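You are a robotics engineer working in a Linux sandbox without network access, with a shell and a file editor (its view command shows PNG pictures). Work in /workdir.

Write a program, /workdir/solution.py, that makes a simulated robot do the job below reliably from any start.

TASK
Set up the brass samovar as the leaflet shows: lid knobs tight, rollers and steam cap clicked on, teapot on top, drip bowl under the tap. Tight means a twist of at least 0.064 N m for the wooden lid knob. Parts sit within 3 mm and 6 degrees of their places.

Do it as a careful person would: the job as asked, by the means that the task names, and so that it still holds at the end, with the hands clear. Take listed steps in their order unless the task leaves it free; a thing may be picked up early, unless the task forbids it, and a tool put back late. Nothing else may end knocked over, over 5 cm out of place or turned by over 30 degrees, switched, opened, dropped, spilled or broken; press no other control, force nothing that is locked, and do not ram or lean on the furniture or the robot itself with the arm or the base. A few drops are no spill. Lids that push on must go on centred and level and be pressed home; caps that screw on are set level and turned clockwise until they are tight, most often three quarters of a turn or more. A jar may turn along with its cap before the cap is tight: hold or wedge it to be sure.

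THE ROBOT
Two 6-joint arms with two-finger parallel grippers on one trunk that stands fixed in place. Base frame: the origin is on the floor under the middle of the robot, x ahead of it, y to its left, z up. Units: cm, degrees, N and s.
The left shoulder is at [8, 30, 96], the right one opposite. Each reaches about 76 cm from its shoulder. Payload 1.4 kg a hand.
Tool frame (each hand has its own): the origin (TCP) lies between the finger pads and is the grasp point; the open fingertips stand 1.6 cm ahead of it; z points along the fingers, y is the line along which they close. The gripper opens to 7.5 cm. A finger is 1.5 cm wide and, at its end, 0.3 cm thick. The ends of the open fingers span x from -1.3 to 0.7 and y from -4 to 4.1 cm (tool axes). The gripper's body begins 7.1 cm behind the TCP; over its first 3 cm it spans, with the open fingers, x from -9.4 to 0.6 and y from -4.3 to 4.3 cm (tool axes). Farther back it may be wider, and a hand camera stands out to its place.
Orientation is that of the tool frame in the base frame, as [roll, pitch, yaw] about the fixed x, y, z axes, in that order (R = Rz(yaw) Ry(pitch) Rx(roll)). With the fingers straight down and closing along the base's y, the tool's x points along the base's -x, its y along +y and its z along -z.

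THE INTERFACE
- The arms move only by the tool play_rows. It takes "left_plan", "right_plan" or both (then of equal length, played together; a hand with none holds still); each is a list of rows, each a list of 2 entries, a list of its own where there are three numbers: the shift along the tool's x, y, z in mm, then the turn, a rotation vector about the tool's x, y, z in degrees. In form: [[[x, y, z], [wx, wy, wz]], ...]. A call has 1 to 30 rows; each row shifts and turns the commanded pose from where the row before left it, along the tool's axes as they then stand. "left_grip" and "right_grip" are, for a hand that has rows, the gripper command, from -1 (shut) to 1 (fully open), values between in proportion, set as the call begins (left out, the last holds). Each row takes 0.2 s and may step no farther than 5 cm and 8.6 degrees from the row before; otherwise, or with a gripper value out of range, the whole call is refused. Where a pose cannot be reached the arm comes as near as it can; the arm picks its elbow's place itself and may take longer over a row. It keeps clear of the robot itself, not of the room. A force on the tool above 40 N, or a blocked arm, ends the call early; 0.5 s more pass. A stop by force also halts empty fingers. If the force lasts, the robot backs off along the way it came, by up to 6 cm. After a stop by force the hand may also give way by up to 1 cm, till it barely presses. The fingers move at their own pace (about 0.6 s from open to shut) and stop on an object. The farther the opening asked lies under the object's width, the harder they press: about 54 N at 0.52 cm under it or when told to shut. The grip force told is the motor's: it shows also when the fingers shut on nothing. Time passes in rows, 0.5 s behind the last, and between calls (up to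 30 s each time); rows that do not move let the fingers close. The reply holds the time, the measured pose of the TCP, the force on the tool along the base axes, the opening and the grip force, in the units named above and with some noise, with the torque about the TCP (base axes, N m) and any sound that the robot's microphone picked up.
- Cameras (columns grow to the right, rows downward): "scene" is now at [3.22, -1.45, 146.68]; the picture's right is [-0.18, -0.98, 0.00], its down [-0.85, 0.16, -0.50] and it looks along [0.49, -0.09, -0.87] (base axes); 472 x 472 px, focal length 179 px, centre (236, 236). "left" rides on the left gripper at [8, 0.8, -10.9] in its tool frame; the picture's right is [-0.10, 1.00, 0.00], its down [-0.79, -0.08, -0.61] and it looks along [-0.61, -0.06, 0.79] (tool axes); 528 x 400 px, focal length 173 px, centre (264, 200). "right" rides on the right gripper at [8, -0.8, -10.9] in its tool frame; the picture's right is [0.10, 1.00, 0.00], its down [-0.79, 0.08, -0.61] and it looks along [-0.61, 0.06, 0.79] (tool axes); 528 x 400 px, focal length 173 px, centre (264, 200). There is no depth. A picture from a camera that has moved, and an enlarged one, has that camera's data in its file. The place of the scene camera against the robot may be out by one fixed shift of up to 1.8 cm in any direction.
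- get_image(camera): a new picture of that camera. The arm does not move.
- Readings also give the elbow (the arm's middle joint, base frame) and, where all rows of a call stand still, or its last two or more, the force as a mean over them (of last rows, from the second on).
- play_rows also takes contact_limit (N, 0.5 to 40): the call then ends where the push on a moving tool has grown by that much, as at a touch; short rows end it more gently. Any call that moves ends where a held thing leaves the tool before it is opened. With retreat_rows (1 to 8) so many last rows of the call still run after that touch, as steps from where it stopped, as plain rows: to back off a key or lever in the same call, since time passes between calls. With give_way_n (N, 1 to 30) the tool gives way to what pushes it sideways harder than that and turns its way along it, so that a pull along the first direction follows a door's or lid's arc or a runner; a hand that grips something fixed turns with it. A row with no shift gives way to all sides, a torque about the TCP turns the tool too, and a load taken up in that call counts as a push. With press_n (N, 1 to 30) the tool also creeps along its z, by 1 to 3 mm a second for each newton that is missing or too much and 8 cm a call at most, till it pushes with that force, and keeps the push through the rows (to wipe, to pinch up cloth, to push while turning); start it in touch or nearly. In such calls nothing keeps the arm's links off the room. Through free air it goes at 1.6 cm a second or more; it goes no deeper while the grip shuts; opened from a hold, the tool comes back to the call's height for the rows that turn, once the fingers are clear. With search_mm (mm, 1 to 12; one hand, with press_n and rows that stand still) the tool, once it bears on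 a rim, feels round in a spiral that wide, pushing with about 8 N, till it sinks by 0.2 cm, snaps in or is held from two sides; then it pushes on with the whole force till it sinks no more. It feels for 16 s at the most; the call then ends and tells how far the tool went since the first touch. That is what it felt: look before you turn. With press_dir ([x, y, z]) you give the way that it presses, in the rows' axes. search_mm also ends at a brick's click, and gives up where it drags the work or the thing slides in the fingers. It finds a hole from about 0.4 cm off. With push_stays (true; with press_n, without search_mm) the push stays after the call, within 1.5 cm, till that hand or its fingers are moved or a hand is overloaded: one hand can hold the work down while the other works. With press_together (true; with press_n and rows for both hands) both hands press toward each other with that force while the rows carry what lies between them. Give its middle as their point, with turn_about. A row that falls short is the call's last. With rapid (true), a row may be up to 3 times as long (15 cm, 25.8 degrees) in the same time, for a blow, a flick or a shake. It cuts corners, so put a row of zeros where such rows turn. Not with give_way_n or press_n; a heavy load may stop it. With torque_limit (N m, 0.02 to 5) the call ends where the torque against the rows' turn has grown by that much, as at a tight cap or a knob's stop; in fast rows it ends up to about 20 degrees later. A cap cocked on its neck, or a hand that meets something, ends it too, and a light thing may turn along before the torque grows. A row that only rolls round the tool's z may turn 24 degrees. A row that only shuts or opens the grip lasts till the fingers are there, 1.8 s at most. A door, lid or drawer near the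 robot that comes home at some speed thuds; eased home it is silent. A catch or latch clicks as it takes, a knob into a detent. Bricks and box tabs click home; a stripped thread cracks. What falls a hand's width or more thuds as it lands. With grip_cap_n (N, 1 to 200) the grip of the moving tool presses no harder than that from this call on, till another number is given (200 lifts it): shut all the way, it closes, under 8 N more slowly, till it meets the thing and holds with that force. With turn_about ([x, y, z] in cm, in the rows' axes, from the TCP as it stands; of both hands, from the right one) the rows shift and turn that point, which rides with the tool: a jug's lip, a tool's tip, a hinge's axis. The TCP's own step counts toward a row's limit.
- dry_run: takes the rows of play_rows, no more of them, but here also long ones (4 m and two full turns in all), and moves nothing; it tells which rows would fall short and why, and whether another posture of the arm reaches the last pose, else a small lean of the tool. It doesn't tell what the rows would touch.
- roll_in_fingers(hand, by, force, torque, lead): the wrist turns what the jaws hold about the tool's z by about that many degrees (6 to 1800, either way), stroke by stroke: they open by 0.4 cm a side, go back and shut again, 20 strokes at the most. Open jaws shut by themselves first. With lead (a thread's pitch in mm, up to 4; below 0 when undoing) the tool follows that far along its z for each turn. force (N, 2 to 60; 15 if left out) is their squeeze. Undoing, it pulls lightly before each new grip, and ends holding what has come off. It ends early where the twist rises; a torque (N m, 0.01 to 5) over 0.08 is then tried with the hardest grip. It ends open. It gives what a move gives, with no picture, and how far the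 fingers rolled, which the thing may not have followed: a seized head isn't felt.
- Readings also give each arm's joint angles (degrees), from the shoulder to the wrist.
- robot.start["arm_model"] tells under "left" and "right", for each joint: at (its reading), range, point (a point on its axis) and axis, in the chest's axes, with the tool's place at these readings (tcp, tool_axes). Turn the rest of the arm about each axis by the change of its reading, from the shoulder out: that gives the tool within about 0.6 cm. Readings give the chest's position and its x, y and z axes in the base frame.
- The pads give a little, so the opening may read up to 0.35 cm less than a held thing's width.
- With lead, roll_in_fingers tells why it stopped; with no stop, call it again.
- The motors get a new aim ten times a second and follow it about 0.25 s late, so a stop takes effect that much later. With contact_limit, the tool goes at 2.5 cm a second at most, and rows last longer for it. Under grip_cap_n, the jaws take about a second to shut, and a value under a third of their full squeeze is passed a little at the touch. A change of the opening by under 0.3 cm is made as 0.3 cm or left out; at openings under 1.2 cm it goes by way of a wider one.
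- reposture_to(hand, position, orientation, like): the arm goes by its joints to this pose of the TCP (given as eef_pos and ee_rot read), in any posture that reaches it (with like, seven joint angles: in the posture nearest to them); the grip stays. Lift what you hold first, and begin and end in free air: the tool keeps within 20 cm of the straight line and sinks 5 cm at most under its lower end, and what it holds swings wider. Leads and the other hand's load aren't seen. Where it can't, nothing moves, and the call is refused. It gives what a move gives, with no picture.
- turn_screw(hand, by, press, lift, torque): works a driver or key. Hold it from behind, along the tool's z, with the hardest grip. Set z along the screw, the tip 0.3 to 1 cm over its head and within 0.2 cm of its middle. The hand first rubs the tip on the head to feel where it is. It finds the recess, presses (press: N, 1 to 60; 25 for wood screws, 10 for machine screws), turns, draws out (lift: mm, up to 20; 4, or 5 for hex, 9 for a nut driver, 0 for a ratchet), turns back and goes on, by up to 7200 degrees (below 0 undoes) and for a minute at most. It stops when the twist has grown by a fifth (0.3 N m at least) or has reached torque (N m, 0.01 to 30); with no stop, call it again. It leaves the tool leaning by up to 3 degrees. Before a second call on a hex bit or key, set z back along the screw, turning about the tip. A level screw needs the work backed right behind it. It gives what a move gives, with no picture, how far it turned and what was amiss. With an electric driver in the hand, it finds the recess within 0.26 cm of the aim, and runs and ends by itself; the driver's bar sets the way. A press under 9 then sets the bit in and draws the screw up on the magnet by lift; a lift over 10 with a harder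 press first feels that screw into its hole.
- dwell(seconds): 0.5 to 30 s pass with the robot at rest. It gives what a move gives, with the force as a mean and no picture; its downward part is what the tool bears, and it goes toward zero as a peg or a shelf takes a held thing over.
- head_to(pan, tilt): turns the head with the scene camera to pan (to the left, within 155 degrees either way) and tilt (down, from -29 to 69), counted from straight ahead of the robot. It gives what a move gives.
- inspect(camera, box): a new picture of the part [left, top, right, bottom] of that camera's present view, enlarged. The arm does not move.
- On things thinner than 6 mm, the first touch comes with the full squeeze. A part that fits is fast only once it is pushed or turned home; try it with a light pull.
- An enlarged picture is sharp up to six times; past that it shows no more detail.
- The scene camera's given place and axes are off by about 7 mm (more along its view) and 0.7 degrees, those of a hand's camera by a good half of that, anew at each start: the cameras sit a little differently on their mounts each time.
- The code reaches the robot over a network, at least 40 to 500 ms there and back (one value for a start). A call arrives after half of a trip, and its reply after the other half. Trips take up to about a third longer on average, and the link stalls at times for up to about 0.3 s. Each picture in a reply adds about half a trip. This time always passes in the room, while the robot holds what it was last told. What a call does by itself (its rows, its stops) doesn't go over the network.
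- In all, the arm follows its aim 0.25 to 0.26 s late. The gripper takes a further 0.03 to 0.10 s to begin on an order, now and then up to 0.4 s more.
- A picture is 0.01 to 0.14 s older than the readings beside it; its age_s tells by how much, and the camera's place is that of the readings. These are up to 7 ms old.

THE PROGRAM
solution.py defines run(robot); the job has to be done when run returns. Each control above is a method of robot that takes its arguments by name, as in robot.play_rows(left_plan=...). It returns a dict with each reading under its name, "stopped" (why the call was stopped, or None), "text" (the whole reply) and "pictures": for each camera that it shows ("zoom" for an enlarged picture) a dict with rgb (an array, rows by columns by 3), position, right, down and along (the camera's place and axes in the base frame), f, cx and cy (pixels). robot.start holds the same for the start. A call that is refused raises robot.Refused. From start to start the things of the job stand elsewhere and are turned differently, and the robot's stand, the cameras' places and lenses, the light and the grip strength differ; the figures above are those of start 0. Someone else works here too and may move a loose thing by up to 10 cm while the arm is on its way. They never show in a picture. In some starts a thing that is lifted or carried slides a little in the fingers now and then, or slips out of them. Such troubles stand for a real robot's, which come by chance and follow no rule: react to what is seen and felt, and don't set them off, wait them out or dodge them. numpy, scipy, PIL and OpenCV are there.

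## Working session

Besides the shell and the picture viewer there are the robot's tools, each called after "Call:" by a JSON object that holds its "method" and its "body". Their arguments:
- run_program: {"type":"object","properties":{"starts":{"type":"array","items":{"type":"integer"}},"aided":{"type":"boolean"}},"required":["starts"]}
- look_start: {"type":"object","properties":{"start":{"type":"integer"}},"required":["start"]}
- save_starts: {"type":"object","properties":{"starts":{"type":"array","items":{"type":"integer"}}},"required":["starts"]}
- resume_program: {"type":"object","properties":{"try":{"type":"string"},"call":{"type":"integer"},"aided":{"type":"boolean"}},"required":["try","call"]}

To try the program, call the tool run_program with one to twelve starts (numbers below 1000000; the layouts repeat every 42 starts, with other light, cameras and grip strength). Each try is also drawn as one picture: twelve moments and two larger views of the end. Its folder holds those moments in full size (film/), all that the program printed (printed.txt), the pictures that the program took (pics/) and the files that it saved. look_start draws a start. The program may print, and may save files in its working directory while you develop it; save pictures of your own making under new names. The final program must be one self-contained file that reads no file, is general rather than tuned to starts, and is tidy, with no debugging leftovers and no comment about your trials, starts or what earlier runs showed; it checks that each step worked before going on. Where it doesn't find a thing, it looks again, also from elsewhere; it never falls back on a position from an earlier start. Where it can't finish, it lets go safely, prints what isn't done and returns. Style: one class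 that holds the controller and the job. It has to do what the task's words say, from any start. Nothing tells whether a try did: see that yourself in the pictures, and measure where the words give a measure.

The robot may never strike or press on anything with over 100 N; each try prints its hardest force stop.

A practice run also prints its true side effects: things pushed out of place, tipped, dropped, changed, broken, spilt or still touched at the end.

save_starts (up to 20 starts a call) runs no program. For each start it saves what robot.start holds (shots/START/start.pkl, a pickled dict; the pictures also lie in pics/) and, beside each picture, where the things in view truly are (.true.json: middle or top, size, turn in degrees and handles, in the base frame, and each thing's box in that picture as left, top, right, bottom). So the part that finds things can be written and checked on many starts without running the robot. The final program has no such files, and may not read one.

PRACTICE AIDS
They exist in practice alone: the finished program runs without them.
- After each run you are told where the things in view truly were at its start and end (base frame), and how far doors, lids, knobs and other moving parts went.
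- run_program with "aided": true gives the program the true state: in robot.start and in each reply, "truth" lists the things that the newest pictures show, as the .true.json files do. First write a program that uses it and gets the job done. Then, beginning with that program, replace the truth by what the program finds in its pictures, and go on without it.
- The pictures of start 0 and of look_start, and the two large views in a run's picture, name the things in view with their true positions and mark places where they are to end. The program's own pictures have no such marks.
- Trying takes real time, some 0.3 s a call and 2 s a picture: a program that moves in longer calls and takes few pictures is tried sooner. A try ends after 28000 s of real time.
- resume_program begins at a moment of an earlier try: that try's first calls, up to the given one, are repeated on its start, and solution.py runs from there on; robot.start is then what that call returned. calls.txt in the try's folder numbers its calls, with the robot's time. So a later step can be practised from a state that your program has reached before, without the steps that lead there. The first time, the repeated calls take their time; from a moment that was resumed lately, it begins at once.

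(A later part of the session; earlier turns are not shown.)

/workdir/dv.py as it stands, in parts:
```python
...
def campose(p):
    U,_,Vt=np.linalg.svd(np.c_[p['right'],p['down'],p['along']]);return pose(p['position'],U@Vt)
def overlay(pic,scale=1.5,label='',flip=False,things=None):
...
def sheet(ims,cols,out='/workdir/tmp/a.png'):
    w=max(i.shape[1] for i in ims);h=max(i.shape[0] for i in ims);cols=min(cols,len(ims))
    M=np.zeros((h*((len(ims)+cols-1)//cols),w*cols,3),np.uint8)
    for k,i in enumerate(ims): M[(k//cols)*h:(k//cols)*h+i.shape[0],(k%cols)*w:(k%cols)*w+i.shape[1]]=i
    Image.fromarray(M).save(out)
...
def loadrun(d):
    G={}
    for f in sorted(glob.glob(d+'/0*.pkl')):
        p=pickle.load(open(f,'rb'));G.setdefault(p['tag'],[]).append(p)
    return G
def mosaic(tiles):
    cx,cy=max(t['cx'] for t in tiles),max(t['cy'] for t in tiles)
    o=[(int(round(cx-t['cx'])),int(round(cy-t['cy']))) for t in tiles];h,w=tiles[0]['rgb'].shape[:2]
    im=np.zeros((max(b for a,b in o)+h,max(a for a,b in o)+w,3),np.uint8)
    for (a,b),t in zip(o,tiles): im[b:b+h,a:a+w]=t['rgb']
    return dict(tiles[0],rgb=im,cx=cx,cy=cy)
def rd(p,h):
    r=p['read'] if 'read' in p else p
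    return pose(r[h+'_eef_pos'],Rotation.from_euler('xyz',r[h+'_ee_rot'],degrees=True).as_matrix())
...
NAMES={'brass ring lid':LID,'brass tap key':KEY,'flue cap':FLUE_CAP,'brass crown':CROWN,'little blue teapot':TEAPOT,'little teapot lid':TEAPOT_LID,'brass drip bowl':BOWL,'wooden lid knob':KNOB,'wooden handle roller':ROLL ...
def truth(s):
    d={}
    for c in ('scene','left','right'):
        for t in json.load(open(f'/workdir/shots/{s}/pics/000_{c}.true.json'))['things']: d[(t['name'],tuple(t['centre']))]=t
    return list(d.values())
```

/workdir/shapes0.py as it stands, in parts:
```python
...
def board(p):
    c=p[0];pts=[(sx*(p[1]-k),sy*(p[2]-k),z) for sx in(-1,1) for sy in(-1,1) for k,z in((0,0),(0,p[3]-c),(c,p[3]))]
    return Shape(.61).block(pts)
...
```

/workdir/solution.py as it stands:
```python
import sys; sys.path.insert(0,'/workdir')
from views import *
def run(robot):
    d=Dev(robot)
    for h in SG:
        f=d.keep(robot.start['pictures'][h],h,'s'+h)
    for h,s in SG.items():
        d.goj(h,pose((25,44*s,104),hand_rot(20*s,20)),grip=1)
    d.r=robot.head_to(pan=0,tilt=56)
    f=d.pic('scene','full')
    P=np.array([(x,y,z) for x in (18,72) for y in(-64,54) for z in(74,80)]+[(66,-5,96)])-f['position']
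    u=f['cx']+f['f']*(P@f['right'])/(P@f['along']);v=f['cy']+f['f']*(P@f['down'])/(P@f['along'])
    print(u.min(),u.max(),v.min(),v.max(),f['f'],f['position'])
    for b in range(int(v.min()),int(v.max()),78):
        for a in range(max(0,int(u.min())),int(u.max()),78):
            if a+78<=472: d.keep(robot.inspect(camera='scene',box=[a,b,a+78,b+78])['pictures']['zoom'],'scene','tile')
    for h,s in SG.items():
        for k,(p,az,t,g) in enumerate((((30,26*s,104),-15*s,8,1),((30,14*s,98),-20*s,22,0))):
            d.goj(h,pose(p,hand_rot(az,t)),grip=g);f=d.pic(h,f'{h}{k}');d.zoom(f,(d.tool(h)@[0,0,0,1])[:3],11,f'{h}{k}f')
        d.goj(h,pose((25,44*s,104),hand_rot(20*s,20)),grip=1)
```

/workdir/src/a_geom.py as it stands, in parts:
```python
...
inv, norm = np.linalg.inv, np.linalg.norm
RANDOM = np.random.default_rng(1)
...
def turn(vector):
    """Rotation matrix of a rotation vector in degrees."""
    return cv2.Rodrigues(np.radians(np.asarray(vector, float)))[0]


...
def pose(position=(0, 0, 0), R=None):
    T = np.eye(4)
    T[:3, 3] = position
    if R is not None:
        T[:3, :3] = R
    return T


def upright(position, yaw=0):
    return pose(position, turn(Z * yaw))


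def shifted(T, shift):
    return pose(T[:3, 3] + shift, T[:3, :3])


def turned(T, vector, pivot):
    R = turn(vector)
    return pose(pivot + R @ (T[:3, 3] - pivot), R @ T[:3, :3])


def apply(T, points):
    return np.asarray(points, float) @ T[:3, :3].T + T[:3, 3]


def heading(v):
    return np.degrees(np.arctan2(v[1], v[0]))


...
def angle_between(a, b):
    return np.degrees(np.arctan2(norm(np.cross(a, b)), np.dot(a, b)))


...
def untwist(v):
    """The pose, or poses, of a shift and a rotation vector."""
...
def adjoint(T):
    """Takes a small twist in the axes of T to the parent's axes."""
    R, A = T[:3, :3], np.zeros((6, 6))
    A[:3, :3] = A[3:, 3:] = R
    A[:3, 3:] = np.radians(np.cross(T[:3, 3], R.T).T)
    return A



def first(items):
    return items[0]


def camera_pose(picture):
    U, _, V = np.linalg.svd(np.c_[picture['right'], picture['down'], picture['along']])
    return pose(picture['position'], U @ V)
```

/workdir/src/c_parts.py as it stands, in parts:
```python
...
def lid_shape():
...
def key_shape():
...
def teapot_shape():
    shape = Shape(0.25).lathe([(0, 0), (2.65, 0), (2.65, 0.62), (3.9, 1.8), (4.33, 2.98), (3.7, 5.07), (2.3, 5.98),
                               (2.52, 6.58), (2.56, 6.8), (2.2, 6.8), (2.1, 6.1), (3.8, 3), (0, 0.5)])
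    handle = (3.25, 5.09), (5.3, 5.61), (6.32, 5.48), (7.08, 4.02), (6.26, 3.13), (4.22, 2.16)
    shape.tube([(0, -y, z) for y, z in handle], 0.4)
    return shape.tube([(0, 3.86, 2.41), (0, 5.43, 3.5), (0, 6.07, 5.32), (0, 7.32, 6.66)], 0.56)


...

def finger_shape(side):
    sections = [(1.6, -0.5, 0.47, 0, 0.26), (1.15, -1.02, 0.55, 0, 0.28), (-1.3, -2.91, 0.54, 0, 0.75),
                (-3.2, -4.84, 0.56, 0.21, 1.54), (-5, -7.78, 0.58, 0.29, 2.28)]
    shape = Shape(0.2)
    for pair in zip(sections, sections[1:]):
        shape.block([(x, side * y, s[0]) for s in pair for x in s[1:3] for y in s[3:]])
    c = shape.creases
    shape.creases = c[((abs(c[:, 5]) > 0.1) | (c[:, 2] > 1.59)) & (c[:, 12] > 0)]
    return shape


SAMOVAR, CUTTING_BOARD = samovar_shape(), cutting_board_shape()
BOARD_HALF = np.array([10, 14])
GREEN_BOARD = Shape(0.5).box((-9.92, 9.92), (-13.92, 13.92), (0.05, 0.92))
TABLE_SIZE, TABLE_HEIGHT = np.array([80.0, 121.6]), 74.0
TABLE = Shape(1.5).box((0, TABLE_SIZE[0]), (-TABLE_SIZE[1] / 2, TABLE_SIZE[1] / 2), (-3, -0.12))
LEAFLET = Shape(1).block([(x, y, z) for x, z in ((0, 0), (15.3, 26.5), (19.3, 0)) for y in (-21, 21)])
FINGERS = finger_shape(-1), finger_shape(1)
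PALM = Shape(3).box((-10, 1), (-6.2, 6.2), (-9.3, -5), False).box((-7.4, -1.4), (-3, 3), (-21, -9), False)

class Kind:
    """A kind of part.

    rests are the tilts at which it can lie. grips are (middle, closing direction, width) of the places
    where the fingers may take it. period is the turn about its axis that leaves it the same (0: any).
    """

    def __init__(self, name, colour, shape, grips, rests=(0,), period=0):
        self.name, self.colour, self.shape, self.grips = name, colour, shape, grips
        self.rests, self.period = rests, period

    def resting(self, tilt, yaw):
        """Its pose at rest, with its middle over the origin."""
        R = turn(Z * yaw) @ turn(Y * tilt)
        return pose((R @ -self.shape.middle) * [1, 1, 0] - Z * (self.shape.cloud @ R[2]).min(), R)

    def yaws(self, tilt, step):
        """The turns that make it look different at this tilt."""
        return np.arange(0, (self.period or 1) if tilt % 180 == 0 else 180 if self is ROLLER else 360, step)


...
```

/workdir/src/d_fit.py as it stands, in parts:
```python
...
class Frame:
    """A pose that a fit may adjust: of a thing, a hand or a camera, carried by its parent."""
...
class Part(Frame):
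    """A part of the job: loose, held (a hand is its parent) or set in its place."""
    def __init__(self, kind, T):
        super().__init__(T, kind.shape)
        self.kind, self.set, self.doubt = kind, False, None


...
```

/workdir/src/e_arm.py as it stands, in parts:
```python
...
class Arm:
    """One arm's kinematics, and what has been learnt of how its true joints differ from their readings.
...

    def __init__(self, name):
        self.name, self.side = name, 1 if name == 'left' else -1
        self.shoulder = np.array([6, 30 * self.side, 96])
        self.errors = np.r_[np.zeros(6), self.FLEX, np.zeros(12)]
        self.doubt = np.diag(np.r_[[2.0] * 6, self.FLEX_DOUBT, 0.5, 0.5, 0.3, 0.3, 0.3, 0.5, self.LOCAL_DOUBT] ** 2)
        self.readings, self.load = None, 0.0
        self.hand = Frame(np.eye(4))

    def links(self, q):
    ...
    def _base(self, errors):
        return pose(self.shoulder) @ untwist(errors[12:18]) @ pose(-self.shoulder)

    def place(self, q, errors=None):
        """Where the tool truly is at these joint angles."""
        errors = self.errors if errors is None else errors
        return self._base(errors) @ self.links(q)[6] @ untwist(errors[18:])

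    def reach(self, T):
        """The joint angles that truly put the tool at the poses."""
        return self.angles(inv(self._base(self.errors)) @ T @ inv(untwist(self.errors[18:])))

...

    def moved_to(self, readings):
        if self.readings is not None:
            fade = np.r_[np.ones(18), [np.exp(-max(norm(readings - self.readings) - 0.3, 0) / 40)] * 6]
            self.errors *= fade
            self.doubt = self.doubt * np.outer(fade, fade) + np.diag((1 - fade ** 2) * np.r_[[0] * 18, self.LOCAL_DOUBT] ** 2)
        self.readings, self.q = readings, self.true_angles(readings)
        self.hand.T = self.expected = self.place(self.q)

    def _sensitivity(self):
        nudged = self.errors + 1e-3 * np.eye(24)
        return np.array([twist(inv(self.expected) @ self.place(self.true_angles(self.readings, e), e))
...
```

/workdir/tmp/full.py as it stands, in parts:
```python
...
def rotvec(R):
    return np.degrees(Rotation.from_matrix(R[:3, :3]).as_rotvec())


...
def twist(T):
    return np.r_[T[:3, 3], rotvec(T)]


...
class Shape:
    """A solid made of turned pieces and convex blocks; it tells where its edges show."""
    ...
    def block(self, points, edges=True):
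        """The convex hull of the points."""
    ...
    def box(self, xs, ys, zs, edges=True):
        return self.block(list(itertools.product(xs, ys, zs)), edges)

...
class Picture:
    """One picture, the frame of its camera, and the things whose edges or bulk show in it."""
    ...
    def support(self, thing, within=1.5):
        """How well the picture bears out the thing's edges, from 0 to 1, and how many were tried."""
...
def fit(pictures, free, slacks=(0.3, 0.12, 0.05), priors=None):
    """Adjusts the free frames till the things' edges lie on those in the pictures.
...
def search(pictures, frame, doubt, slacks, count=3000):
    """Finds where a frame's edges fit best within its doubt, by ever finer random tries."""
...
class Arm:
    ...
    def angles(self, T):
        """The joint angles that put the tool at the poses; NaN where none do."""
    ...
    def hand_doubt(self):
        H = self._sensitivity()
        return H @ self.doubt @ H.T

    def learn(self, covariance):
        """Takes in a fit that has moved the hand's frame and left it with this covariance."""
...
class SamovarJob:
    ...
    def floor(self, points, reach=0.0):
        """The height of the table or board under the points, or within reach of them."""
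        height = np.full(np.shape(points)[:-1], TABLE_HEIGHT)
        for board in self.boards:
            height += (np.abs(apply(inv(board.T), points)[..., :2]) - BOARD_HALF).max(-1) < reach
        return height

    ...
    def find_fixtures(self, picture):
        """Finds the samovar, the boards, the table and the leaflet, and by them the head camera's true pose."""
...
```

View /workdir/tmp/a.png

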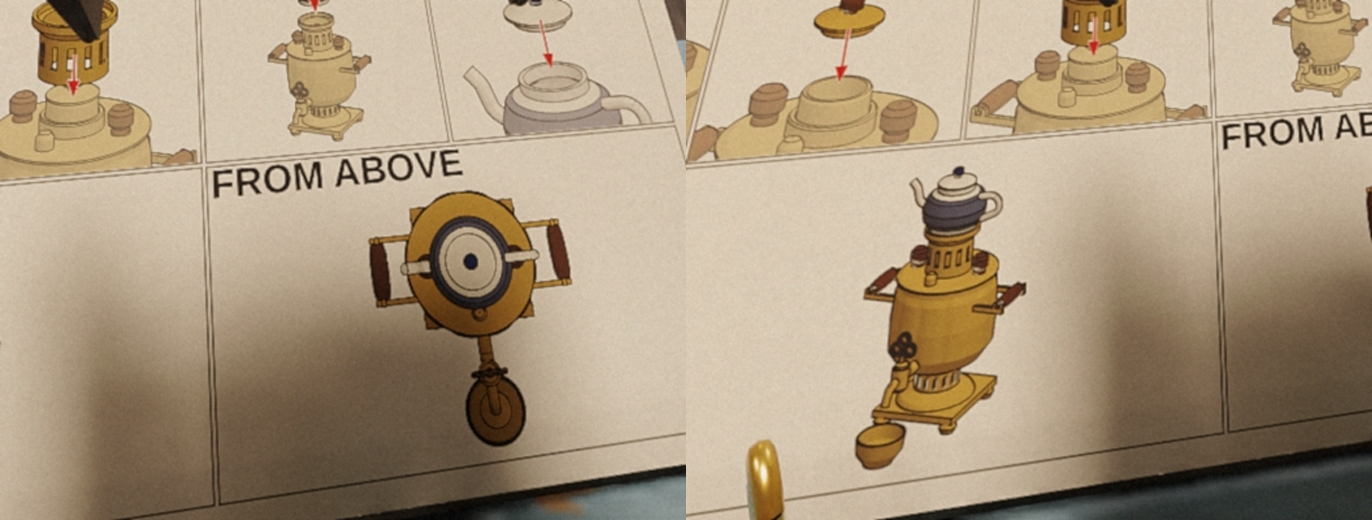

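```bash
cd /workdir; python3 - <<'E'
import re
s=open('src/a_geom.py').read()
s=s.replace('''def shifted(T, shift):
    return pose(T[:3, 3] + shift, T[:3, :3])
''','''def shifted(T, shift):
    return pose(shift) @ T
''')
s=s.replace('''    return A



def first''','''    return A


def spins(angles):
    return untwist(np.outer(angles, np.r_[0, 0, 0, Z]))


def box_distance(points, low, high):
    beyond = np.maximum(np.subtract(low, points), np.subtract(points, high))
    return norm(np.maximum(beyond, 0), axis=-1) + np.minimum(beyond.max(-1), 0)


def first''')
open('src/a_geom.py','w').write(s)

s=open('src/c_parts.py').read()
s=s.replace('''def finger_shape(side):
    sections = [(1.6, -0.5, 0.47, 0, 0.26), (1.15, -1.02, 0.55, 0, 0.28), (-1.3, -2.91, 0.54, 0, 0.75),
                (-3.2, -4.84, 0.56, 0.21, 1.54), (-5, -7.78, 0.58, 0.29, 2.28)]
    shape = Shape(0.2)
    for pair in zip(sections, sections[1:]):''','''# A finger's cross-sections in the tool frame: z, from x, to x, from y, to y.
FINGER_SECTIONS = np.array([(-5, -7.78, 0.58, 0.29, 2.28), (-3.2, -4.84, 0.56, 0.21, 1.54), (-1.3, -2.91, 0.54, 0, 0.75),
                            (1.15, -1.02, 0.55, 0, 0.28), (1.6, -0.5, 0.47, 0, 0.26)])


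def finger_spheres():
    spheres = []
    for z in (1.46, 1.1, 0.6, 0, -0.7, -1.5, -2.5, -3.7, -5.1):
        x0, x1, y0, y1 = (np.interp(z, FINGER_SECTIONS[:, 0], column) for column in FINGER_SECTIONS.T[1:])
        r = (y1 - y0) / 2
        spheres += [(x, y0 + r, z, r) for x in np.linspace(x0 + r, x1 - r, 5)]
    return np.array(spheres)


def finger_shape(side):
    shape = Shape(0.2)
    for pair in zip(FINGER_SECTIONS, FINGER_SECTIONS[1:]):''')
i=s.index('class Kind:')
s=s[:i].rstrip()+'''
FOREARM = Shape(5).block([(x, y, z + k) for x, z in ((-3, 0), (27, 6)) for y in (-4, 4) for k in (-4, 4)], False)
WRIST = Shape(5).box((0, 11), (-3.5, 3.5), (-3.5, 10), False)


class Grip:
    """A way to pinch a part: where, along which line, how wide it is there and how far up the fingers."""

    def __init__(self, middle, closing, width, depth=1.1, spare=1.5, cost=0.0):
        self.middle, self.closing, self.width = np.array(middle, float), closing, width
        self.depth, self.opening, self.cost = depth, min(width + spare, 7.5), cost

    def tool(self, pitch, side):
        """The tool's pose in the part's frame, leaning by the pitch from the part's axis."""
        y = side * self.closing
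        R = turn(-pitch * y) @ np.c_[np.cross(y, -Z), y, -Z]
        return pose(self.middle, R) @ pose((0.03, 0, -self.depth))


class Kind:
    """A kind of part.

    rests are the tilts at which it can lie. period is the turn about its axis that leaves it the
    same (0: any). A hold is a grip with a pose of the tool; twins are moves that leave the part the same.
    """

    def __init__(self, name, colour, shape, grips, rests=(0,), period=0, reversible=False):
        self.name, self.colour, self.shape = name, colour, shape
        self.rests, self.period, self.reversible = rests, period, reversible
        self.twins = spins(np.arange(0, 360, period or 15))
        if reversible:
            self.twins = np.vstack([self.twins, turned(np.eye(4), 180 * X, shape.middle) @ self.twins])
        pitches = np.arange(-180, 180, 7.5) if len(rests) > 1 else np.arange(-30, 91, 5) + rests[0]
        holds = [(grip, spin @ grip.tool(pitch, side)) for grip in grips for pitch in pitches
                 for spin in spins(np.arange(0, 360, 15) if period == 360 else [0])
                 for side in ((1, -1) if grip.middle[:2].any() else (1,))]
        self.grips, self.tools = [grip for grip, _ in holds], np.array([tool for _, tool in holds])

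    def resting(self, tilt, yaw):
        """Its pose at rest, with its middle over the origin."""
        R = turn(Z * yaw) @ turn(Y * tilt)
        return pose((R @ -self.shape.middle) * [1, 1, 0] - Z * (self.shape.cloud @ R[2]).min(), R)

    def yaws(self, tilt, step):
        """The turns that make it look different at this tilt."""
        return np.arange(0, (self.period or 1) if tilt % 180 == 0 else 180 if self.reversible else 360, step)


def lathe(spacing, *profile):
    return Shape(spacing).lathe(profile)


ROLLER = Kind('handle roller', 'wood', lathe(
    0.15, (0, 0), (0.22, 0), (0.22, 0.6), (0.68, 0.6), (0.85, 1.7), (0.85, 4.6), (0.68, 5.7), (0.22, 5.7),
    (0.22, 6.3), (0, 6.3)), [Grip((0, 0, 3.15), Y, 1.7, 1.15)], rests=(90,), reversible=True)
KEY = Kind('tap key', 'brass', key_shape(), [Grip((0, 0, 4.6), X, 0.42, 0.7, 2), Grip((0, 0, 4.07), Y, 3.66, 1.3, cost=0.5)],
           rests=(0, 99), period=180)
LID = Kind('ring lid', 'brass', lid_shape(), [Grip((0, 0, 2.15), Y, 5.4)], period=360)
KNOB = Kind('lid knob', 'wood', lathe(
    0.1, (0.25, 0), (0.77, 0), (0.77, 0.29), (0.56, 0.5), (0.98, 0.85), (1.1, 1.83), (0.85, 2.27), (0, 2.42)),
    [Grip((0, 0, 1.5), Y, 2.15, spare=1)], rests=(0, 87, 180))
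STEAM_CAP = Kind('steam cap', 'brass', lathe(0.1, (0.4, 0), (0.75, 0), (0.75, 1), (0.52, 1.39), (0, 1.5)),
                 [Grip((0, 0, 0.9), Y, 1.5)], rests=(0, 90))
FLUE_CAP = Kind('flue cap', 'brass', lathe(
    0.13, (0, 0), (1.65, 0), (1.65, 0.6), (2.26, 0.6), (2.26, 0.85), (1.25, 1.15), (0.4, 1.4), (0.4, 1.62), (0.77, 1.65),
    (0.77, 2.22), (0.55, 2.44), (0, 2.5)), [Grip((0, 0, 2.15), Y, 1.55)])
CROWN = Kind('crown', 'brass', lathe(
    0.25, (2.75, 0), (2.96, 0), (2.96, 4.46), (3.68, 5.21), (3.68, 6), (3.33, 6), (3.33, 5.34), (2.75, 5.34), (2.75, 0)),
    [Grip((3.5, 0, 6.15), X, 0.37, spare=1.3)])
TEAPOT = Kind('teapot', 'china', teapot_shape(), [Grip((0, 0, 6.7), Y, 5.1)], period=360)
TEAPOT_LID = Kind('teapot lid', 'china', lathe(
    0.13, (0, 0), (2, 0), (2, 0.6), (2.62, 0.6), (2.62, 0.78), (1.31, 1.32), (0.41, 1.46), (0.41, 1.85), (0.71, 1.9),
    (0.71, 2.53), (0.5, 2.72), (0, 2.8)), [Grip((0, 0, 2.3), Y, 1.42)])
BOWL = Kind('drip bowl', 'brass', lathe(
    0.2, (0, 0), (1.7, 0), (1.7, 0.25), (2.67, 1.45), (2.9, 3), (2.71, 3), (2.47, 1.5), (1.5, 0.35), (0, 0.35)),
    [Grip((0, 0, 2.6), Y, 5.8), Grip((2.78, 0, 2.8), X, 0.2, cost=0.5)])
KINDS = (LID, TEAPOT, CROWN, BOWL, TEAPOT_LID, FLUE_CAP, ROLLER, ROLLER, KEY, KNOB, KNOB, STEAM_CAP)
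'''
open('src/c_parts.py','w').write(s)

s=open('src/e_arm.py').read()
s=s.replace('''    def __init__(self, name):
        self.name, self.side = name, 1 if name == 'left' else -1
        self.shoulder = np.array([6, 30 * self.side, 96])
        self.errors = np.r_[np.zeros(6), self.FLEX, np.zeros(12)]
        self.doubt = np.diag(np.r_[[2.0] * 6, self.FLEX_DOUBT, 0.5, 0.5, 0.3, 0.3, 0.3, 0.5, self.LOCAL_DOUBT] ** 2)
        self.readings, self.load = None, 0.0
        self.hand = Frame(np.eye(4))
''','''    # Spheres (x, y, z, radius) that cover the links, the gripper's body and a finger.
    LINK_SPHERES = {1: [(0, 0, 13, 6), (0, 0, 20, 6)], 2: [(6.1 * k, 0, 1.5 * k, 5.5) for k in range(5)],
                    3: [(7.4, 0, 6.3, 5.2), (7.4, 0, 0, 4.5)]}
    PALM_SPHERES = np.array([(x, y, -7.6, 2.3) for x in (-8.2, -5.7, -3.2, -0.7) for y in (-3, 0, 3)]
                            + [(-4.4, 0, z, 3.8) for z in (-11, -14, -17, -20)]
                            + [(-8.5, 0, -10, 2.4), (2, 0, -13.5, 1.8), (5.3, 0, -13, 1.8), (8.7, 0, -11.8, 1.9)])
    FINGER_SPHERES = finger_spheres()

    def __init__(self, name):
        self.name, self.side = name, 1 if name == 'left' else -1
        self.shoulder = np.array([6, 30 * self.side, 96])
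        self.errors = np.r_[np.zeros(6), self.FLEX, np.zeros(12)]
        self.doubt = np.diag(np.r_[[2.0] * 6, self.FLEX_DOUBT, 1.2, 1.2, 0.4, 0.3, 0.3, 1, self.LOCAL_DOUBT] ** 2)
        self.readings = self.command = self.held = None
        self.load, self.bias, self.way = 0.0, np.zeros(6), np.zeros(6)
        self.hand = Frame(np.eye(4), PALM)
        self.camera = Frame(np.eye(4), parent=self.hand)
        self.fingers = [Frame(np.eye(4), shape, self.hand) for shape in FINGERS]
        self.limbs = Frame(np.eye(4), FOREARM), Frame(np.eye(4), WRIST)
''')
s=s.replace('''    def moved_to(self, readings):''','''    def spheres(self, q, width):
        """Centres and radii of the spheres that cover the arm; the fingers' come first."""
        finger = self.FINGER_SPHERES + np.c_[0, 1, 0, 0] * np.reshape(width, (-1, 1, 1)) / 2
        palm = self.PALM_SPHERES.copy()
        palm[-1, 1] = 0.8 * self.side
        links, base, tool = self.links(q), self._base(self.errors), self.place(q)
        groups = [(tool, finger), (tool, finger * [1, -1, 1, 1]), (tool, palm[None])]
        groups += [(base @ links[k], np.array([spheres])) for k, spheres in self.LINK_SPHERES.items()]
        return (np.hstack([local[..., :3] @ T[:, :3, :3].swapaxes(1, 2) + T[:, None, :3, 3] for T, local in groups]),
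                np.concatenate([local[0, :, 3] for _, local in groups]))

    def opened_to(self, width):
        self.width = width
        for side, finger in zip((-1, 1), self.fingers):
            finger.T = pose(Y * side * width / 2)

    def moved_to(self, readings):''')
s=s.replace('''        self.hand.T = self.expected = self.place(self.q)
''','''        self.hand.T = self.expected = self.place(self.q)
        for limb, link in zip(self.limbs, self.links(self.q)[2:]):
            limb.T = self._base(self.errors) @ link
''')
open('src/e_arm.py','w').write(s)
E
cat > src/f_head.py <<'E'


# ---------------------------------------------------------------- the controller and the job

class Failed(Exception):
    """A step did not work out."""


class Seat:
    """The place of a part on its carrier, and the way in: the last offsets of the part before it is there."""

    def __init__(self, name, kind, carrier, T, depth, way=None):
        self.name, self.kind, self.carrier, self.T, self.depth = name, kind, carrier, T, depth
        self.way = np.array(way or [(0, 0, depth + 1.5)], float)


SEATS = [Seat('left roller', ROLLER, None, pose((-3.15, 9.4, 14.9), turn(Y * 90)), 0.7),
         Seat('right roller', ROLLER, None, pose((-3.15, -9.4, 14.9), turn(Y * 90)), 0.7),
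         Seat('tap key', KEY, None, pose((-9.82, 0, 7.54)), 2.1),
         Seat('ring lid', LID, None, pose((0, 0, 16.73)), 3.4),
         Seat('left knob', KNOB, LID, pose((0, 4.61, 1.08)), 1.0),
         Seat('right knob', KNOB, LID, pose((0, -4.61, 1.08)), 1.0),
         Seat('steam cap', STEAM_CAP, LID, pose((-4.63, 0, 1.08)), 0.8),
         Seat('flue cap', FLUE_CAP, None, pose((0, 0, 20.04)), 0.6),
         Seat('crown', CROWN, LID, pose((0, 0, 1.28)), 4.5),
         Seat('teapot', TEAPOT, CROWN, pose((0, 0, 5.34)), 0.7),
         Seat('teapot lid', TEAPOT_LID, TEAPOT, pose((0, 0, 6.2)), 0.6),
         Seat('drip bowl', BOWL, None, pose((-12.9, 0, 0)), 0, [(-5, 0, 1.2), (0, 0, 1.2)])]


class SamovarJob:
    """Holds what is known of the robot and the table, and does the job."""

    def __init__(self, robot):
        self.robot = robot
        self.arms = Arm('left'), Arm('right')
        self.head = Frame(np.eye(4), parent=Frame(np.eye(4)))
        self.fixtures, self.boards, self.parts = [], [], []

    def other(self, arm):
        return self.arms[arm is self.arms[0]]
E
cat > src/i_plan.py <<'E'

    # ------------------------------------------------------------ planning

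    def obstacles(self, but=None):
        """A search tree over the surfaces of all that stands on the table."""
        things = [self.samovar, self.leaflet] + [part for part in self.parts if part is not but and not part.held]
        stand = apply(self.boards[0].T, CUTTING_BOARD.surface[CUTTING_BOARD.surface[:, 2] > 1])
        return cKDTree(np.vstack([apply(thing.world, thing.shape.surface) for thing in things] + [stand]))

    def gaps(self, points, radii, tree):
        """How far spheres are from the things, the furniture and the robot's trunk (2 cm at most)."""
        length, half = TABLE_SIZE[0], TABLE_SIZE[1] / 2
        local = apply(inv(self.table.T), points)
        local[..., 1] = abs(local[..., 1])
        gaps = [box_distance(local, (0, 0, -60), (length, half, 0)), box_distance(local, (0, half + 6, -60), (length, 200, 28)),
                box_distance(points, (-8, -42, 0), (16.5, 42, 89.5)), box_distance(points, (-12, -8, 0), (6, 8, 160))]
        gaps += [box_distance(apply(inv(board.T), points), (*-BOARD_HALF, -9), (*BOARD_HALF, 1)) for board in self.boards]
        gaps = np.min(gaps, 0)
        for chosen in (radii < 1.1, radii >= 1.1):
            if chosen.any():
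                found = tree.query(points[:, chosen], distance_upper_bound=radii[chosen].max() + 2)[0]
                gaps[:, chosen] = np.minimum(gaps[:, chosen], found)
        return np.minimum(gaps - radii, 2)

    def clearance(self, arm, q, width, tree, others=()):
        """The least gap at each posture: of the fingers, and of the rest of the arm with what it holds."""
        points, radii = arm.spheres(q, width)
        gaps, count = self.gaps(points, radii, tree), 2 * len(arm.FINGER_SPHERES)
        for other in others:
            centres, sizes = other.spheres(other.q[None], other.width)
            apart = norm(points[:, ::2, None] - centres[0, ::2], axis=-1) - sizes[::2] - 1.5
            gaps[:, ::2] = np.minimum(gaps[:, ::2], apart.min(-1) - radii[::2])
        return gaps[:, :count].min(1), gaps[:, count:].min(1)

    def path_clearance(self, arm, path, tree):
        gaps = self.clearance(arm, path, arm.width, tree, [self.other(arm)])
        if arm.held:
            surface, T = arm.held.shape.surface, arm.place(path) @ arm.held.T
            points = surface[::len(surface) // 100 + 1] @ T[:, :3, :3].swapaxes(1, 2) + T[:, None, :3, 3]
            gaps += (self.gaps(points, np.zeros(points.shape[1]), tree).min(1),)
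        return np.min(gaps, 0)

    def route(self, arm, goal):
        """The corners of a clear way to the goal's joint angles, as low as may be."""
        tree, ends = self.obstacles(), np.array([arm.q, goal])
        tools, near = arm.place(ends), self.path_clearance(arm, ends, tree)

        def clear(a, b):
            path = np.linspace(a, b, int(abs(b - a).max() / 1.5) + 3)
            away = abs(path[:, None] - ends).max(-1)
            return (self.path_clearance(arm, path, tree) >= np.minimum((near - 0.3 + away / 12).min(1), 1.7)).all()

        if clear(*ends):
            return [goal]
        for k in range(1200):
            spread = 6 + k / 25
            vias = np.array([ends[0] + (ends[1] - ends[0]) * share for share in np.sort(RANDOM.random(1 + k % 2))])
            if k % 4 == 3:
                vias = ends
            moves = RANDOM.normal(size=(len(vias), 3)) * spread / 3 + Z * spread * RANDOM.random()
            vias = arm.reach(np.array([shifted(T, move) for T, move in zip(arm.place(vias), moves)]))
            corners = [ends[0], *vias, goal]
            if arm.room(vias).min() > 3 and all(clear(a, b) for a, b in zip(corners, corners[1:])):
                return corners[1:]
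        raise Failed(f'no clear way for the {arm.name} arm')

    def reach_costs(self, arm, tools, widths, offsets, tree):
        """The cost of bringing the tool to each of the poses by way of the offsets; infinite where it can't."""
        q = np.array([arm.reach(shifted(tools, offset)) for offset in [np.zeros(3), *offsets]])
        room = arm.room(q).min(0)
        costs = np.where(room > 3, 2 * np.maximum(1 - room / 16, 0) ** 2, np.inf)
        for k, posture in enumerate(q):
            left = np.isfinite(costs)
            if left.any():
                fingers, rest = self.clearance(arm, posture[left], widths[left], tree)
                tight = np.maximum(1 - fingers / 0.5, 0) ** 2 + 2 * np.maximum(1 - rest / 1.2, 0) ** 2
                costs[left] += np.where((fingers > -0.03) & (rest > 0), tight * (0.2 if k else 1), np.inf)
        return costs

    def hold_costs(self, kind, T, offsets, wanted=True):
        """For each arm and hold of a part at T: the cost, and the tool's pose, of the best of its twins."""
        tools = T @ kind.twins @ kind.tools[:, None]
        surface = apply(T, kind.shape.surface)
        tree = cKDTree(np.vstack([self.scene.data[norm(self.scene.data - T[:3, 3], axis=1) < 35], surface]))
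        widths = np.repeat([grip.opening for grip in kind.grips], len(kind.twins)).reshape(tools.shape[:2])
        costs = np.full((2,) + widths.shape, np.inf)
        for arm, cost, chosen in zip(self.arms, costs, np.broadcast_to(wanted, costs.shape[:2])):
            chosen = chosen[:, None] & (tools[..., 2, 2] < 0.15)
            cost[chosen] = self.reach_costs(arm, tools[chosen], widths[chosen], offsets, tree)
        costs += 0.5 * (1 + tools[..., 2, 2]) + tools[..., 2, 1] ** 2
        return costs.min(2), tools[np.arange(len(tools)), costs.argmin(2)]

    def stops(self, part):
        """Poses on free and level ground where the part may be put down for a new grip."""
        x, y = self.samovar.T[:2, 3]
        spots = np.stack(np.meshgrid(np.arange(26, 54.), y + np.arange(-24, 32.), 0), -1).reshape(-1, 3)
        spots[:, 2], reach = self.floor(spots), part.shape.reach
        foot = 0.75 * reach + 1
        free = self.scene.query(spots + Z)[0] - reach
        good = ((self.floor(spots, foot) == self.floor(spots, -foot)) & (free > 1.2)
                & (apply(inv(self.table.T), spots)[:, 0] > reach + 3))
        chosen = []
        for spot in spots[good][np.argsort((0.04 * norm(spots[:, :2] - [38, 0], axis=1) - np.minimum(free, 5))[good])]:
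            if all(norm(spot - other) > 9 for other in chosen):
                chosen.append(spot)
        rests = [tilt for tilt in part.kind.rests if (part.kind, tilt) not in ((KEY, 0), (KNOB, 180), (STEAM_CAP, 90))]
        return [shifted(part.kind.resting(tilt, yaw), spot) for spot in chosen[:4] for tilt in rests
                for yaw in part.kind.yaws(tilt, 30)]

    def plan(self, part, seat):
        """The next leg of the part's best way to its seat: cost, arm, grip, tool at the start, and the stop or None."""
        kind, lift, self.scene = part.kind, [3 * Z], self.obstacles(but=part)
        goal = self.goal(seat)
        start, tools = self.hold_costs(kind, part.T, lift)
        start += [grip.cost for grip in kind.grips]
        end = self.hold_costs(kind, goal, seat.way @ self.samovar.T[:3, :3].T)[0]
        totals, stops = [start + end], [None]
        if totals[0].min() > 3:
            stops += self.stops(part)
            middle = np.array([self.hold_costs(kind, T, lift)[0] for T in stops[1:]]).reshape(-1, *start.shape)
            onward = (middle + end).min((1, 2), initial=np.inf) + 3
            second = (middle + onward[:, None, None]).min(0, initial=np.inf)
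            onward = np.minimum(onward, (middle + second).min((1, 2), initial=np.inf) + 3)
            totals += list(start + middle + onward[:, None, None])
        stop, side, hold = np.unravel_index(np.argmin(totals), np.shape(totals))
        return np.min(totals), self.arms[side], kind.grips[hold], tools[side, hold], stops[stop]

    def goal(self, seat):
        carrier = next((part for part in self.parts if part.kind is seat.carrier), self.samovar)
        return carrier.world @ seat.T
E
python3 - <<'E'
s=open('/workdir/src/d_fit.py').read()
s=s.replace("self.kind, self.set, self.doubt = kind, False, None","self.kind, self.set, self.held, self.doubt = kind, False, False, None")
open('/workdir/src/d_fit.py','w').write(s)
E
cat > tp.py <<'E'
"""offline planner test on true layouts"""
from dv import *
def world(s):
    J=SamovarJob(None);tr=truth(s);g=lambda n:[t for t in tr if n in t['name']]
    t=g('charcoal')[0];J.samovar=Frame(upright((*t['centre'][:2],74),t['yaw']+90)@pose((3.4,0,0)),SAMOVAR)
    J.boards=[Frame(upright((*g(n)[0]['centre'][:2],74),g(n)[0]['yaw']),sh) for n,sh in(('cutting',CUTTING_BOARD),('green',GREEN_BOARD))]
    b=J.boards[0].T[:3,3];J.table=Frame(pose((b[0]-16,J.samovar.T[1,3],74)),TABLE);J.leaflet=Frame(pose(b+[21,5,0]),LEAFLET)
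    seen=set()
    for t in tr:
        k=NAMES.get(t['name'])
        if not k:continue
        tilt=90 if k is ROLLER else t['tilt'] if t['tilt']>60 else 0
        c=np.array(t['centre']);c[2]=J.floor(c)
        J.parts.append(Part(k,shifted(k.resting(tilt,t['yaw']+90),c)))
    for a in J.arms:a.moved_to(np.array([-69,0,90,80,90,0.]));a.opened_to(7.5)
    return J
def desc(J,arm,T):
    return f"az{heading(T[:3,2]):4.0f} t{angle_between(T[:3,2],-Z):3.0f}"
if __name__=='__main__':
  for s in [int(a) for a in sys.argv[1:]]:
    J=world(s);print('==',s,J.samovar.T[:2,3]);t0=time.time();out=''
    for seat in SEATS:
        c=[p for p in J.parts if p.kind is seat.kind and not p.set]
        if not c:
            p=Part(seat.kind,J.goal(seat));p.set=True;J.parts.append(p);out+=f' {seat.name}:-';continue
        p=c[0];out+=f' | {seat.name}:';t1=time.time()
        for leg in range(4):
            cost,arm,grip,tool,stop=J.plan(p,seat)
            out+=f" {arm.name[0].upper()}{cost:.1f}t{angle_between(tool[:3,2],-Z):.0f}"
            if stop is None or cost>1e3:break
            p.T=stop
        p.T=J.goal(seat);p.set=True
    print(out,round(time.time()-t0),'s')
E
timeout 550 python3 tp.py 0 1 4 7
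```

```text
== 0 [56.4 -8. ]
 | left roller: L0.4t25 | right roller: L3.4t0 R0.2t20 | tap key: L0.6t30 | ring lid: R0.6t45 | left knob: L0.3t45 | right knob: R0.4t53 | steam cap: R0.4t23 | flue cap: R0.2t35 | crown: R0.8t40 | teapot: R0.4t50 | teapot lid: R0.4t45 | drip bowl: R0.1t20 13 s
== 1 [ 55.19 -13.2 ]
 | left roller: L0.5t30 | right roller: L3.3t5 R0.2t15 | tap key: L0.9t45 | ring lid: R0.5t35 | left knob: L4.0t23 L0.4t20 | right knob: R0.9t52 | steam cap: R0.3t15 | flue cap: R0.1t25 | crown: R0.7t35 | teapot: R0.4t45 | teapot lid: R0.3t40 | drip bowl: R0.1t20 22 s
== 4 [ 44.6  -12.36]
 | left roller: L0.2t10 | right roller: R1.1t50 | tap key: L0.6t23 | ring lid: R0.2t15 | left knob: L1.3t20 | right knob: L3.3t3 R0.3t42 | steam cap: R0.1t7 | flue cap: R0.1t20 | crown: R0.5t25 | teapot: R1.4t25 | teapot lid: R0.2t30 | drip bowl: R0.1t25 18 s
== 7 [ 41.69 -13.26]
 | left roller: L0.1t0 | right roller: R0.5t40 | tap key: Linft81 | ring lid: R0.2t15 | left knob: L0.1t30 | right knob: L0.3t45 | steam cap: R0.1t7 | flue cap: R0.0t15 | crown: R0.5t25 | teapot: R0.1t25 | teapot lid: R0.9t30 | drip bowl: R0.2t30 11 s
```

```bash
cd /workdir
cat > t4.py <<'E'
"""offline: mount calibration and first registration"""
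from dv import *
ims=[]
for s in [int(a) for a in sys.argv[1:]]:
    G=loadrun(f'runs/008_start{s}');m=mosaic(G['tile'])
    J=SamovarJob(None);J.head.parent.T=campose(m)
    big=Picture(m,J.head);J.find_fixtures(big)
    for arm in J.arms:
        h=arm.name;p=G['s'+h][0];arm.camera.T=inv(rd(p,h))@campose(p);nom=arm.camera.T.copy()
        pics=[]
        for p in G[h+'0f']+G[h+'1f']:
            w=p['read'][h+'_grip_width'];pics.append(Picture(p,arm.camera,[Frame(pose(Y*k*w/2),sh,arm.hand) for k,sh in zip((-1,1),FINGERS)]))
        d=[.4,.4,.4,.4,.4,.4]
        search(pics,arm.camera,d,(.3,.15,.08),1000);C=fit(pics,{arm.camera:d},(.1,.06,.04),{arm.camera:nom})[arm.camera]
        print(s,h,'mount',arm.camera.T[:3,3]-nom[:3,3],rotvec(inv(nom)@arm.camera.T),'sd',np.sqrt(np.diag(C)),[round(p.support(t)[0],2) for p in pics for t in p.things])
        for k in '01':
            p=G[h+k][0];arm.moved_to(arm.angles(rd(p,h)));arm.opened_to(p['read'][h+'_grip_width'])
            pic=Picture(p,arm.camera,J.fixtures[:4],[arm.hand,*arm.fingers,J.leaflet]);t0=time.time();D=arm.hand_doubt();E=arm.hand.T.copy()
            search([pic],arm.hand,D,(1.2,.7,.4,.2),4000)
            C=fit([pic],{arm.hand:D},(.4,.2,.1),{arm.hand:E})[arm.hand]
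            print('    ',k,twist(inv(E)@arm.hand.T),'doubt',np.sqrt(np.diag(D)),'->',np.sqrt(np.diag(C)),[round(pic.support(t)[0],2) for t in pic.things],round(time.time()-t0,1))
            arm.learn(C)
            if k=='0':ims.append(overlay(pic,.9,f'{s}{h}',True))
sheet(ims,4)
E
rm -f tmp/a.png; python3 t4.py 0 1 3 4 7 11 18 19
```

```text
0 left mount [-0.45 -0.37  0.31] [-0.15  0.29  0.11] sd [0.03 0.03 0.02 0.15 0.11 0.08] [0.76, 0.79, 0.71, 0.77]
     0 [-0.99 -2.07  0.18  1.05 -0.32 -2.95] doubt [1.75 1.65 1.42 2.08 4.02 2.99] -> [0.09 0.07 0.07 0.07 0.17 0.05] [0.4, 0.65, 0.61, 0.53] 0.5
     1 [ 0.11  0.27  0.06 -0.43  0.37  0.19] doubt [0.33 0.35 0.18 0.41 0.45 0.26] -> [0.05 0.05 0.05 0.05 0.12 0.04] [0.48, 0.76, 0.64, 0.61] 0.5
0 right mount [-0.08  0.11  0.59] [-0.28 -0.   -0.45] sd [0.03 0.03 0.02 0.15 0.11 0.08] [0.78, 0.67, 0.68, 0.79]
     0 [ 0.09 -2.02 -0.38  2.56 -2.83 -0.27] doubt [1.75 1.65 1.42 2.09 4.02 2.99] -> [0.07 0.06 0.05 0.05 0.13 0.05] [0.46, 0.64, 0.42, 0.55] 0.4
     1 [ 0.58  0.29 -0.13  0.21  0.33 -0.18] doubt [0.3  0.35 0.19 0.46 0.44 0.28] -> [0.04 0.05 0.04 0.05 0.08 0.04] [0.51, 0.65, 0.54, 0.63] 0.5
1 left mount [-0.75 -0.56  0.8 ] [ 0.12  0.4  -0.12] sd [0.03 0.03 0.02 0.14 0.11 0.08] [0.78, 0.83, 0.82, 0.8]
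     0 [ 1.61  0.63 -0.07 -0.03  1.93 -0.83] doubt [1.75 1.65 1.42 2.09 4.02 2.99] -> [0.09 0.07 0.08 0.08 0.18 0.04] [0.48, 0.69, 0.72, 0.58] 0.4
     1 [ 0.14  0.13  0.12 -0.49  0.6   0.3 ] doubt [0.32 0.34 0.17 0.37 0.45 0.25] -> [0.06 0.05 0.05 0.06 0.14 0.04] [0.55, 0.8, 0.73, 0.64] 0.5
1 right mount [-0.37 -0.03 -0.2 ] [-0.19  0.24  0.  ] sd [0.03 0.03 0.02 0.15 0.12 0.08] [0.75, 0.8, 0.61, 0.8]
     0 [ 0.61  1.26 -0.22  1.44 -2.35  0.97] doubt [1.75 1.65 1.42 2.08 4.02 2.99] -> [0.07 0.05 0.05 0.05 0.13 0.04] [0.61, 0.74, 0.58, 0.59] 0.5
     1 [ 0.22  0.31 -0.08  0.43  0.14 -0.27] doubt [0.32 0.35 0.19 0.45 0.44 0.27] -> [0.04 0.04 0.04 0.05 0.09 0.04] [0.6, 0.76, 0.76, 0.68] 0.5
3 left mount [-0.32  0.12  0.41] [ 0.1  -0.55 -0.27] sd [0.03 0.03 0.02 0.15 0.12 0.08] [0.76, 0.81, 0.6, 0.77]
     0 [ 1.92  0.1  -0.15  1.    2.96 -2.27] doubt [1.75 1.65 1.42 2.08 4.02 2.99] -> [0.06 0.04 0.03 0.05 0.11 0.04] [0.6, 0.78, 0.76, 0.4] 0.5
     1 [ 0.12  0.11  0.05 -0.17  0.21  0.24] doubt [0.31 0.33 0.16 0.36 0.43 0.25] -> [0.04 0.03 0.02 0.05 0.09 0.04] [0.64, 0.84, 0.75, 0.35] 0.5
3 right mount [-0.98  0.24  0.39] [-0.1  -0.04  0.06] sd [0.03 0.03 0.02 0.14 0.12 0.08] [0.72, 0.77, 0.79, 0.66]
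     0 [ 1.29  0.72 -0.2  -0.26 -1.6   0.06] doubt [1.76 1.65 1.42 2.09 4.02 2.99] -> [0.05 0.04 0.03 0.04 0.1  0.04] [0.63, 0.75, 0.73, 0.55] 0.5
     1 [ 0.29  0.18  0.04  0.34 -0.11 -0.25] doubt [0.31 0.35 0.18 0.42 0.42 0.26] -> [0.03 0.02 0.03 0.03 0.06 0.03] [0.67, 0.79, 0.89, 0.63] 0.5
4 left mount [-0.3   0.06  0.08] [-0.21  0.15 -0.05] sd [0.03 0.03 0.02 0.15 0.11 0.08] [0.84, 0.78, 0.83, 0.76]
     0 [-1.8   0.01  0.22  2.75  1.71 -1.7 ] doubt [1.75 1.65 1.42 2.08 4.02 2.99] -> [0.07 0.05 0.05 0.06 0.12 0.03] [0.48, 0.71, 0.64, 0.81] 0.5
     1 [-0.01  0.62  0.23 -0.17  0.73  0.27] doubt [0.33 0.34 0.16 0.37 0.43 0.25] -> [0.05 0.04 0.03 0.05 0.11 0.03] [0.55, 0.79, 0.64, 0.75] 0.5
4 right mount [-0.23 -0.01  0.44] [ 0.22  0.26 -0.27] sd [0.03 0.03 0.02 0.15 0.12 0.08] [0.83, 0.68, 0.64, 0.8]
     0 [-1.87 -1.13  0.42 -1.05  3.44  0.93] doubt [1.75 1.65 1.42 2.08 4.02 2.99] -> [0.05 0.04 0.03 0.04 0.09 0.03] [0.63, 0.78, 0.65, 0.88] 0.5
     1 [ 0.19 -0.62  0.07 -0.07  0.24 -0.03] doubt [0.31 0.34 0.16 0.35 0.43 0.25] -> [0.03 0.03 0.03 0.04 0.07 0.03] [0.67, 0.8, 0.61, 0.89] 0.6
7 left mount [0.17 0.27 0.51] [-0.14  0.15 -0.06] sd [0.03 0.03 0.02 0.15 0.11 0.08] [0.84, 0.82, 0.84, 0.76]
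     0 [ 0.16 -0.09 -0.17  0.91 -0.9  -0.3 ] doubt [1.75 1.65 1.42 2.08 4.02 2.99] -> [0.06 0.05 0.04 0.06 0.11 0.04] [0.53, 0.75, 0.65, 0.45] 0.6
     1 [ 0.2   0.17  0.12 -0.37  0.18  0.2 ] doubt [0.32 0.34 0.17 0.41 0.43 0.26] -> [0.04 0.03 0.03 0.04 0.08 0.03] [0.56, 0.81, 0.68, 0.4] 0.5
7 right mount [-0.36  0.05  0.52] [0.17 0.   0.13] sd [0.03 0.03 0.02 0.16 0.12 0.08] [0.74, 0.59, 0.54, 0.76]
     0 [ 0.04 -0.22 -0.03  2.85 -0.67 -1.48] doubt [1.75 1.65 1.42 2.09 4.02 2.99] -> [0.05 0.03 0.03 0.03 0.09 0.04] [0.59, 0.75, 0.75, 0.41] 0.5
     1 [ 0.14  0.05  0.    0.67 -0.16 -0.09] doubt [0.31 0.35 0.18 0.43 0.45 0.27] -> [0.03 0.03 0.03 0.05 0.06 0.04] [0.66, 0.79, 0.63, 0.64] 0.6
11 left mount [0.16 0.04 0.04] [0.13 0.09 0.05] sd [0.03 0.03 0.02 0.15 0.11 0.08] [0.8, 0.8, 0.8, 0.82]
     0 [ 1.83  0.8  -0.23 -0.06  2.5   0.37] doubt [1.75 1.65 1.42 2.08 4.02 2.99] -> [0.1  0.07 0.1  0.08 0.19 0.05] [0.55, 0.75, 0.73, 0.59] 0.4
     1 [-0.11  0.25  0.11 -0.4   0.07  0.29] doubt [0.33 0.34 0.18 0.37 0.47 0.25] -> [0.07 0.06 0.07 0.07 0.15 0.05] [0.52, 0.84, 0.75, 0.61] 0.5
11 right mount [-0.27  0.46  0.51] [-0.02  0.03  0.02] sd [0.03 0.03 0.02 0.15 0.11 0.08] [0.65, 0.74, 0.73, 0.78]
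     0 [ 0.13  1.13 -0.07 -0.76  0.66 -0.38] doubt [1.75 1.65 1.42 2.09 4.02 2.99] -> [0.09 0.07 0.08 0.06 0.17 0.05] [0.48, 0.6, 0.52, 0.54] 0.4
     1 [ 0.2   0.06 -0.03  0.37  0.11 -0.18] doubt [0.33 0.36 0.18 0.39 0.45 0.26] -> [0.05 0.07 0.05 0.06 0.09 0.05] [0.48, 0.63, 0.62, 0.61] 0.4
18 left mount [0.3  0.33 0.36] [ 0.17 -0.24 -0.12] sd [0.03 0.03 0.02 0.15 0.11 0.08] [0.78, 0.85, 0.69, 0.82]
     0 [-0.36  0.74 -0.21 -1.74  0.01 -1.1 ] doubt [1.75 1.65 1.42 2.09 4.02 2.99] -> [0.07 0.05 0.05 0.06 0.14 0.04] [0.47, 0.73, 0.73, 0.69] 0.4
     1 [ 0.38  0.09  0.07  0.01 -0.1   0.27] doubt [0.31 0.34 0.17 0.41 0.44 0.26] -> [0.05 0.04 0.03 0.05 0.1  0.03] [0.58, 0.8, 0.73, 0.64] 0.5
18 right mount [-0.27  0.22  0.3 ] [-0.03 -0.17 -0.22] sd [0.03 0.03 0.02 0.15 0.11 0.08] [0.82, 0.68, 0.79, 0.82]
     0 [-0.57  0.38 -0.04  0.27 -1.22 -2.01] doubt [1.75 1.64 1.41 2.08 4.02 2.99] -> [0.07 0.05 0.05 0.05 0.13 0.04] [0.6, 0.77, 0.71, 0.74] 0.5
     1 [-0.03 -0.13  0.21  0.65  0.24 -0.07] doubt [0.32 0.37 0.18 0.42 0.44 0.26] -> [0.04 0.04 0.03 0.04 0.08 0.03] [0.63, 0.82, 0.58, 0.76] 0.5
19 left mount [0.37 0.45 0.13] [-0.42 -0.19 -0.23] sd [0.03 0.03 0.02 0.15 0.11 0.08] [0.67, 0.81, 0.71, 0.79]
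     0 [ 2.07 -1.87 -0.21  1.25  0.13 -1.95] doubt [1.75 1.65 1.42 2.08 4.02 2.99] -> [0.08 0.06 0.06 0.06 0.15 0.05] [0.42, 0.66, 0.73, 0.72] 0.4
     1 [ 0.16 -0.25 -0.17 -0.35  0.39  0.21] doubt [0.32 0.34 0.18 0.4  0.43 0.25] -> [0.05 0.05 0.04 0.05 0.11 0.04] [0.46, 0.76, 0.69, 0.66] 0.5
19 right mount [-0.41 -0.12 -0.13] [ 0.18  0.07 -0.27] sd [0.03 0.03 0.02 0.15 0.12 0.08] [0.76, 0.68, 0.78, 0.76]
     0 [ 2.98 -0.41 -0.49 -1.66 -0.12  2.07] doubt [1.75 1.65 1.42 2.08 4.02 2.99] -> [0.09 0.06 0.07 0.06 0.16 0.05] [0.53, 0.7, 0.6, 0.77] 0.4
     1 [ 0.47  0.33 -0.07 -0.07  0.01 -0.2 ] doubt [0.32 0.33 0.18 0.4  0.45 0.26] -> [0.05 0.05 0.05 0.05 0.1  0.04] [0.55, 0.73, 0.56, 0.7] 0.5
```

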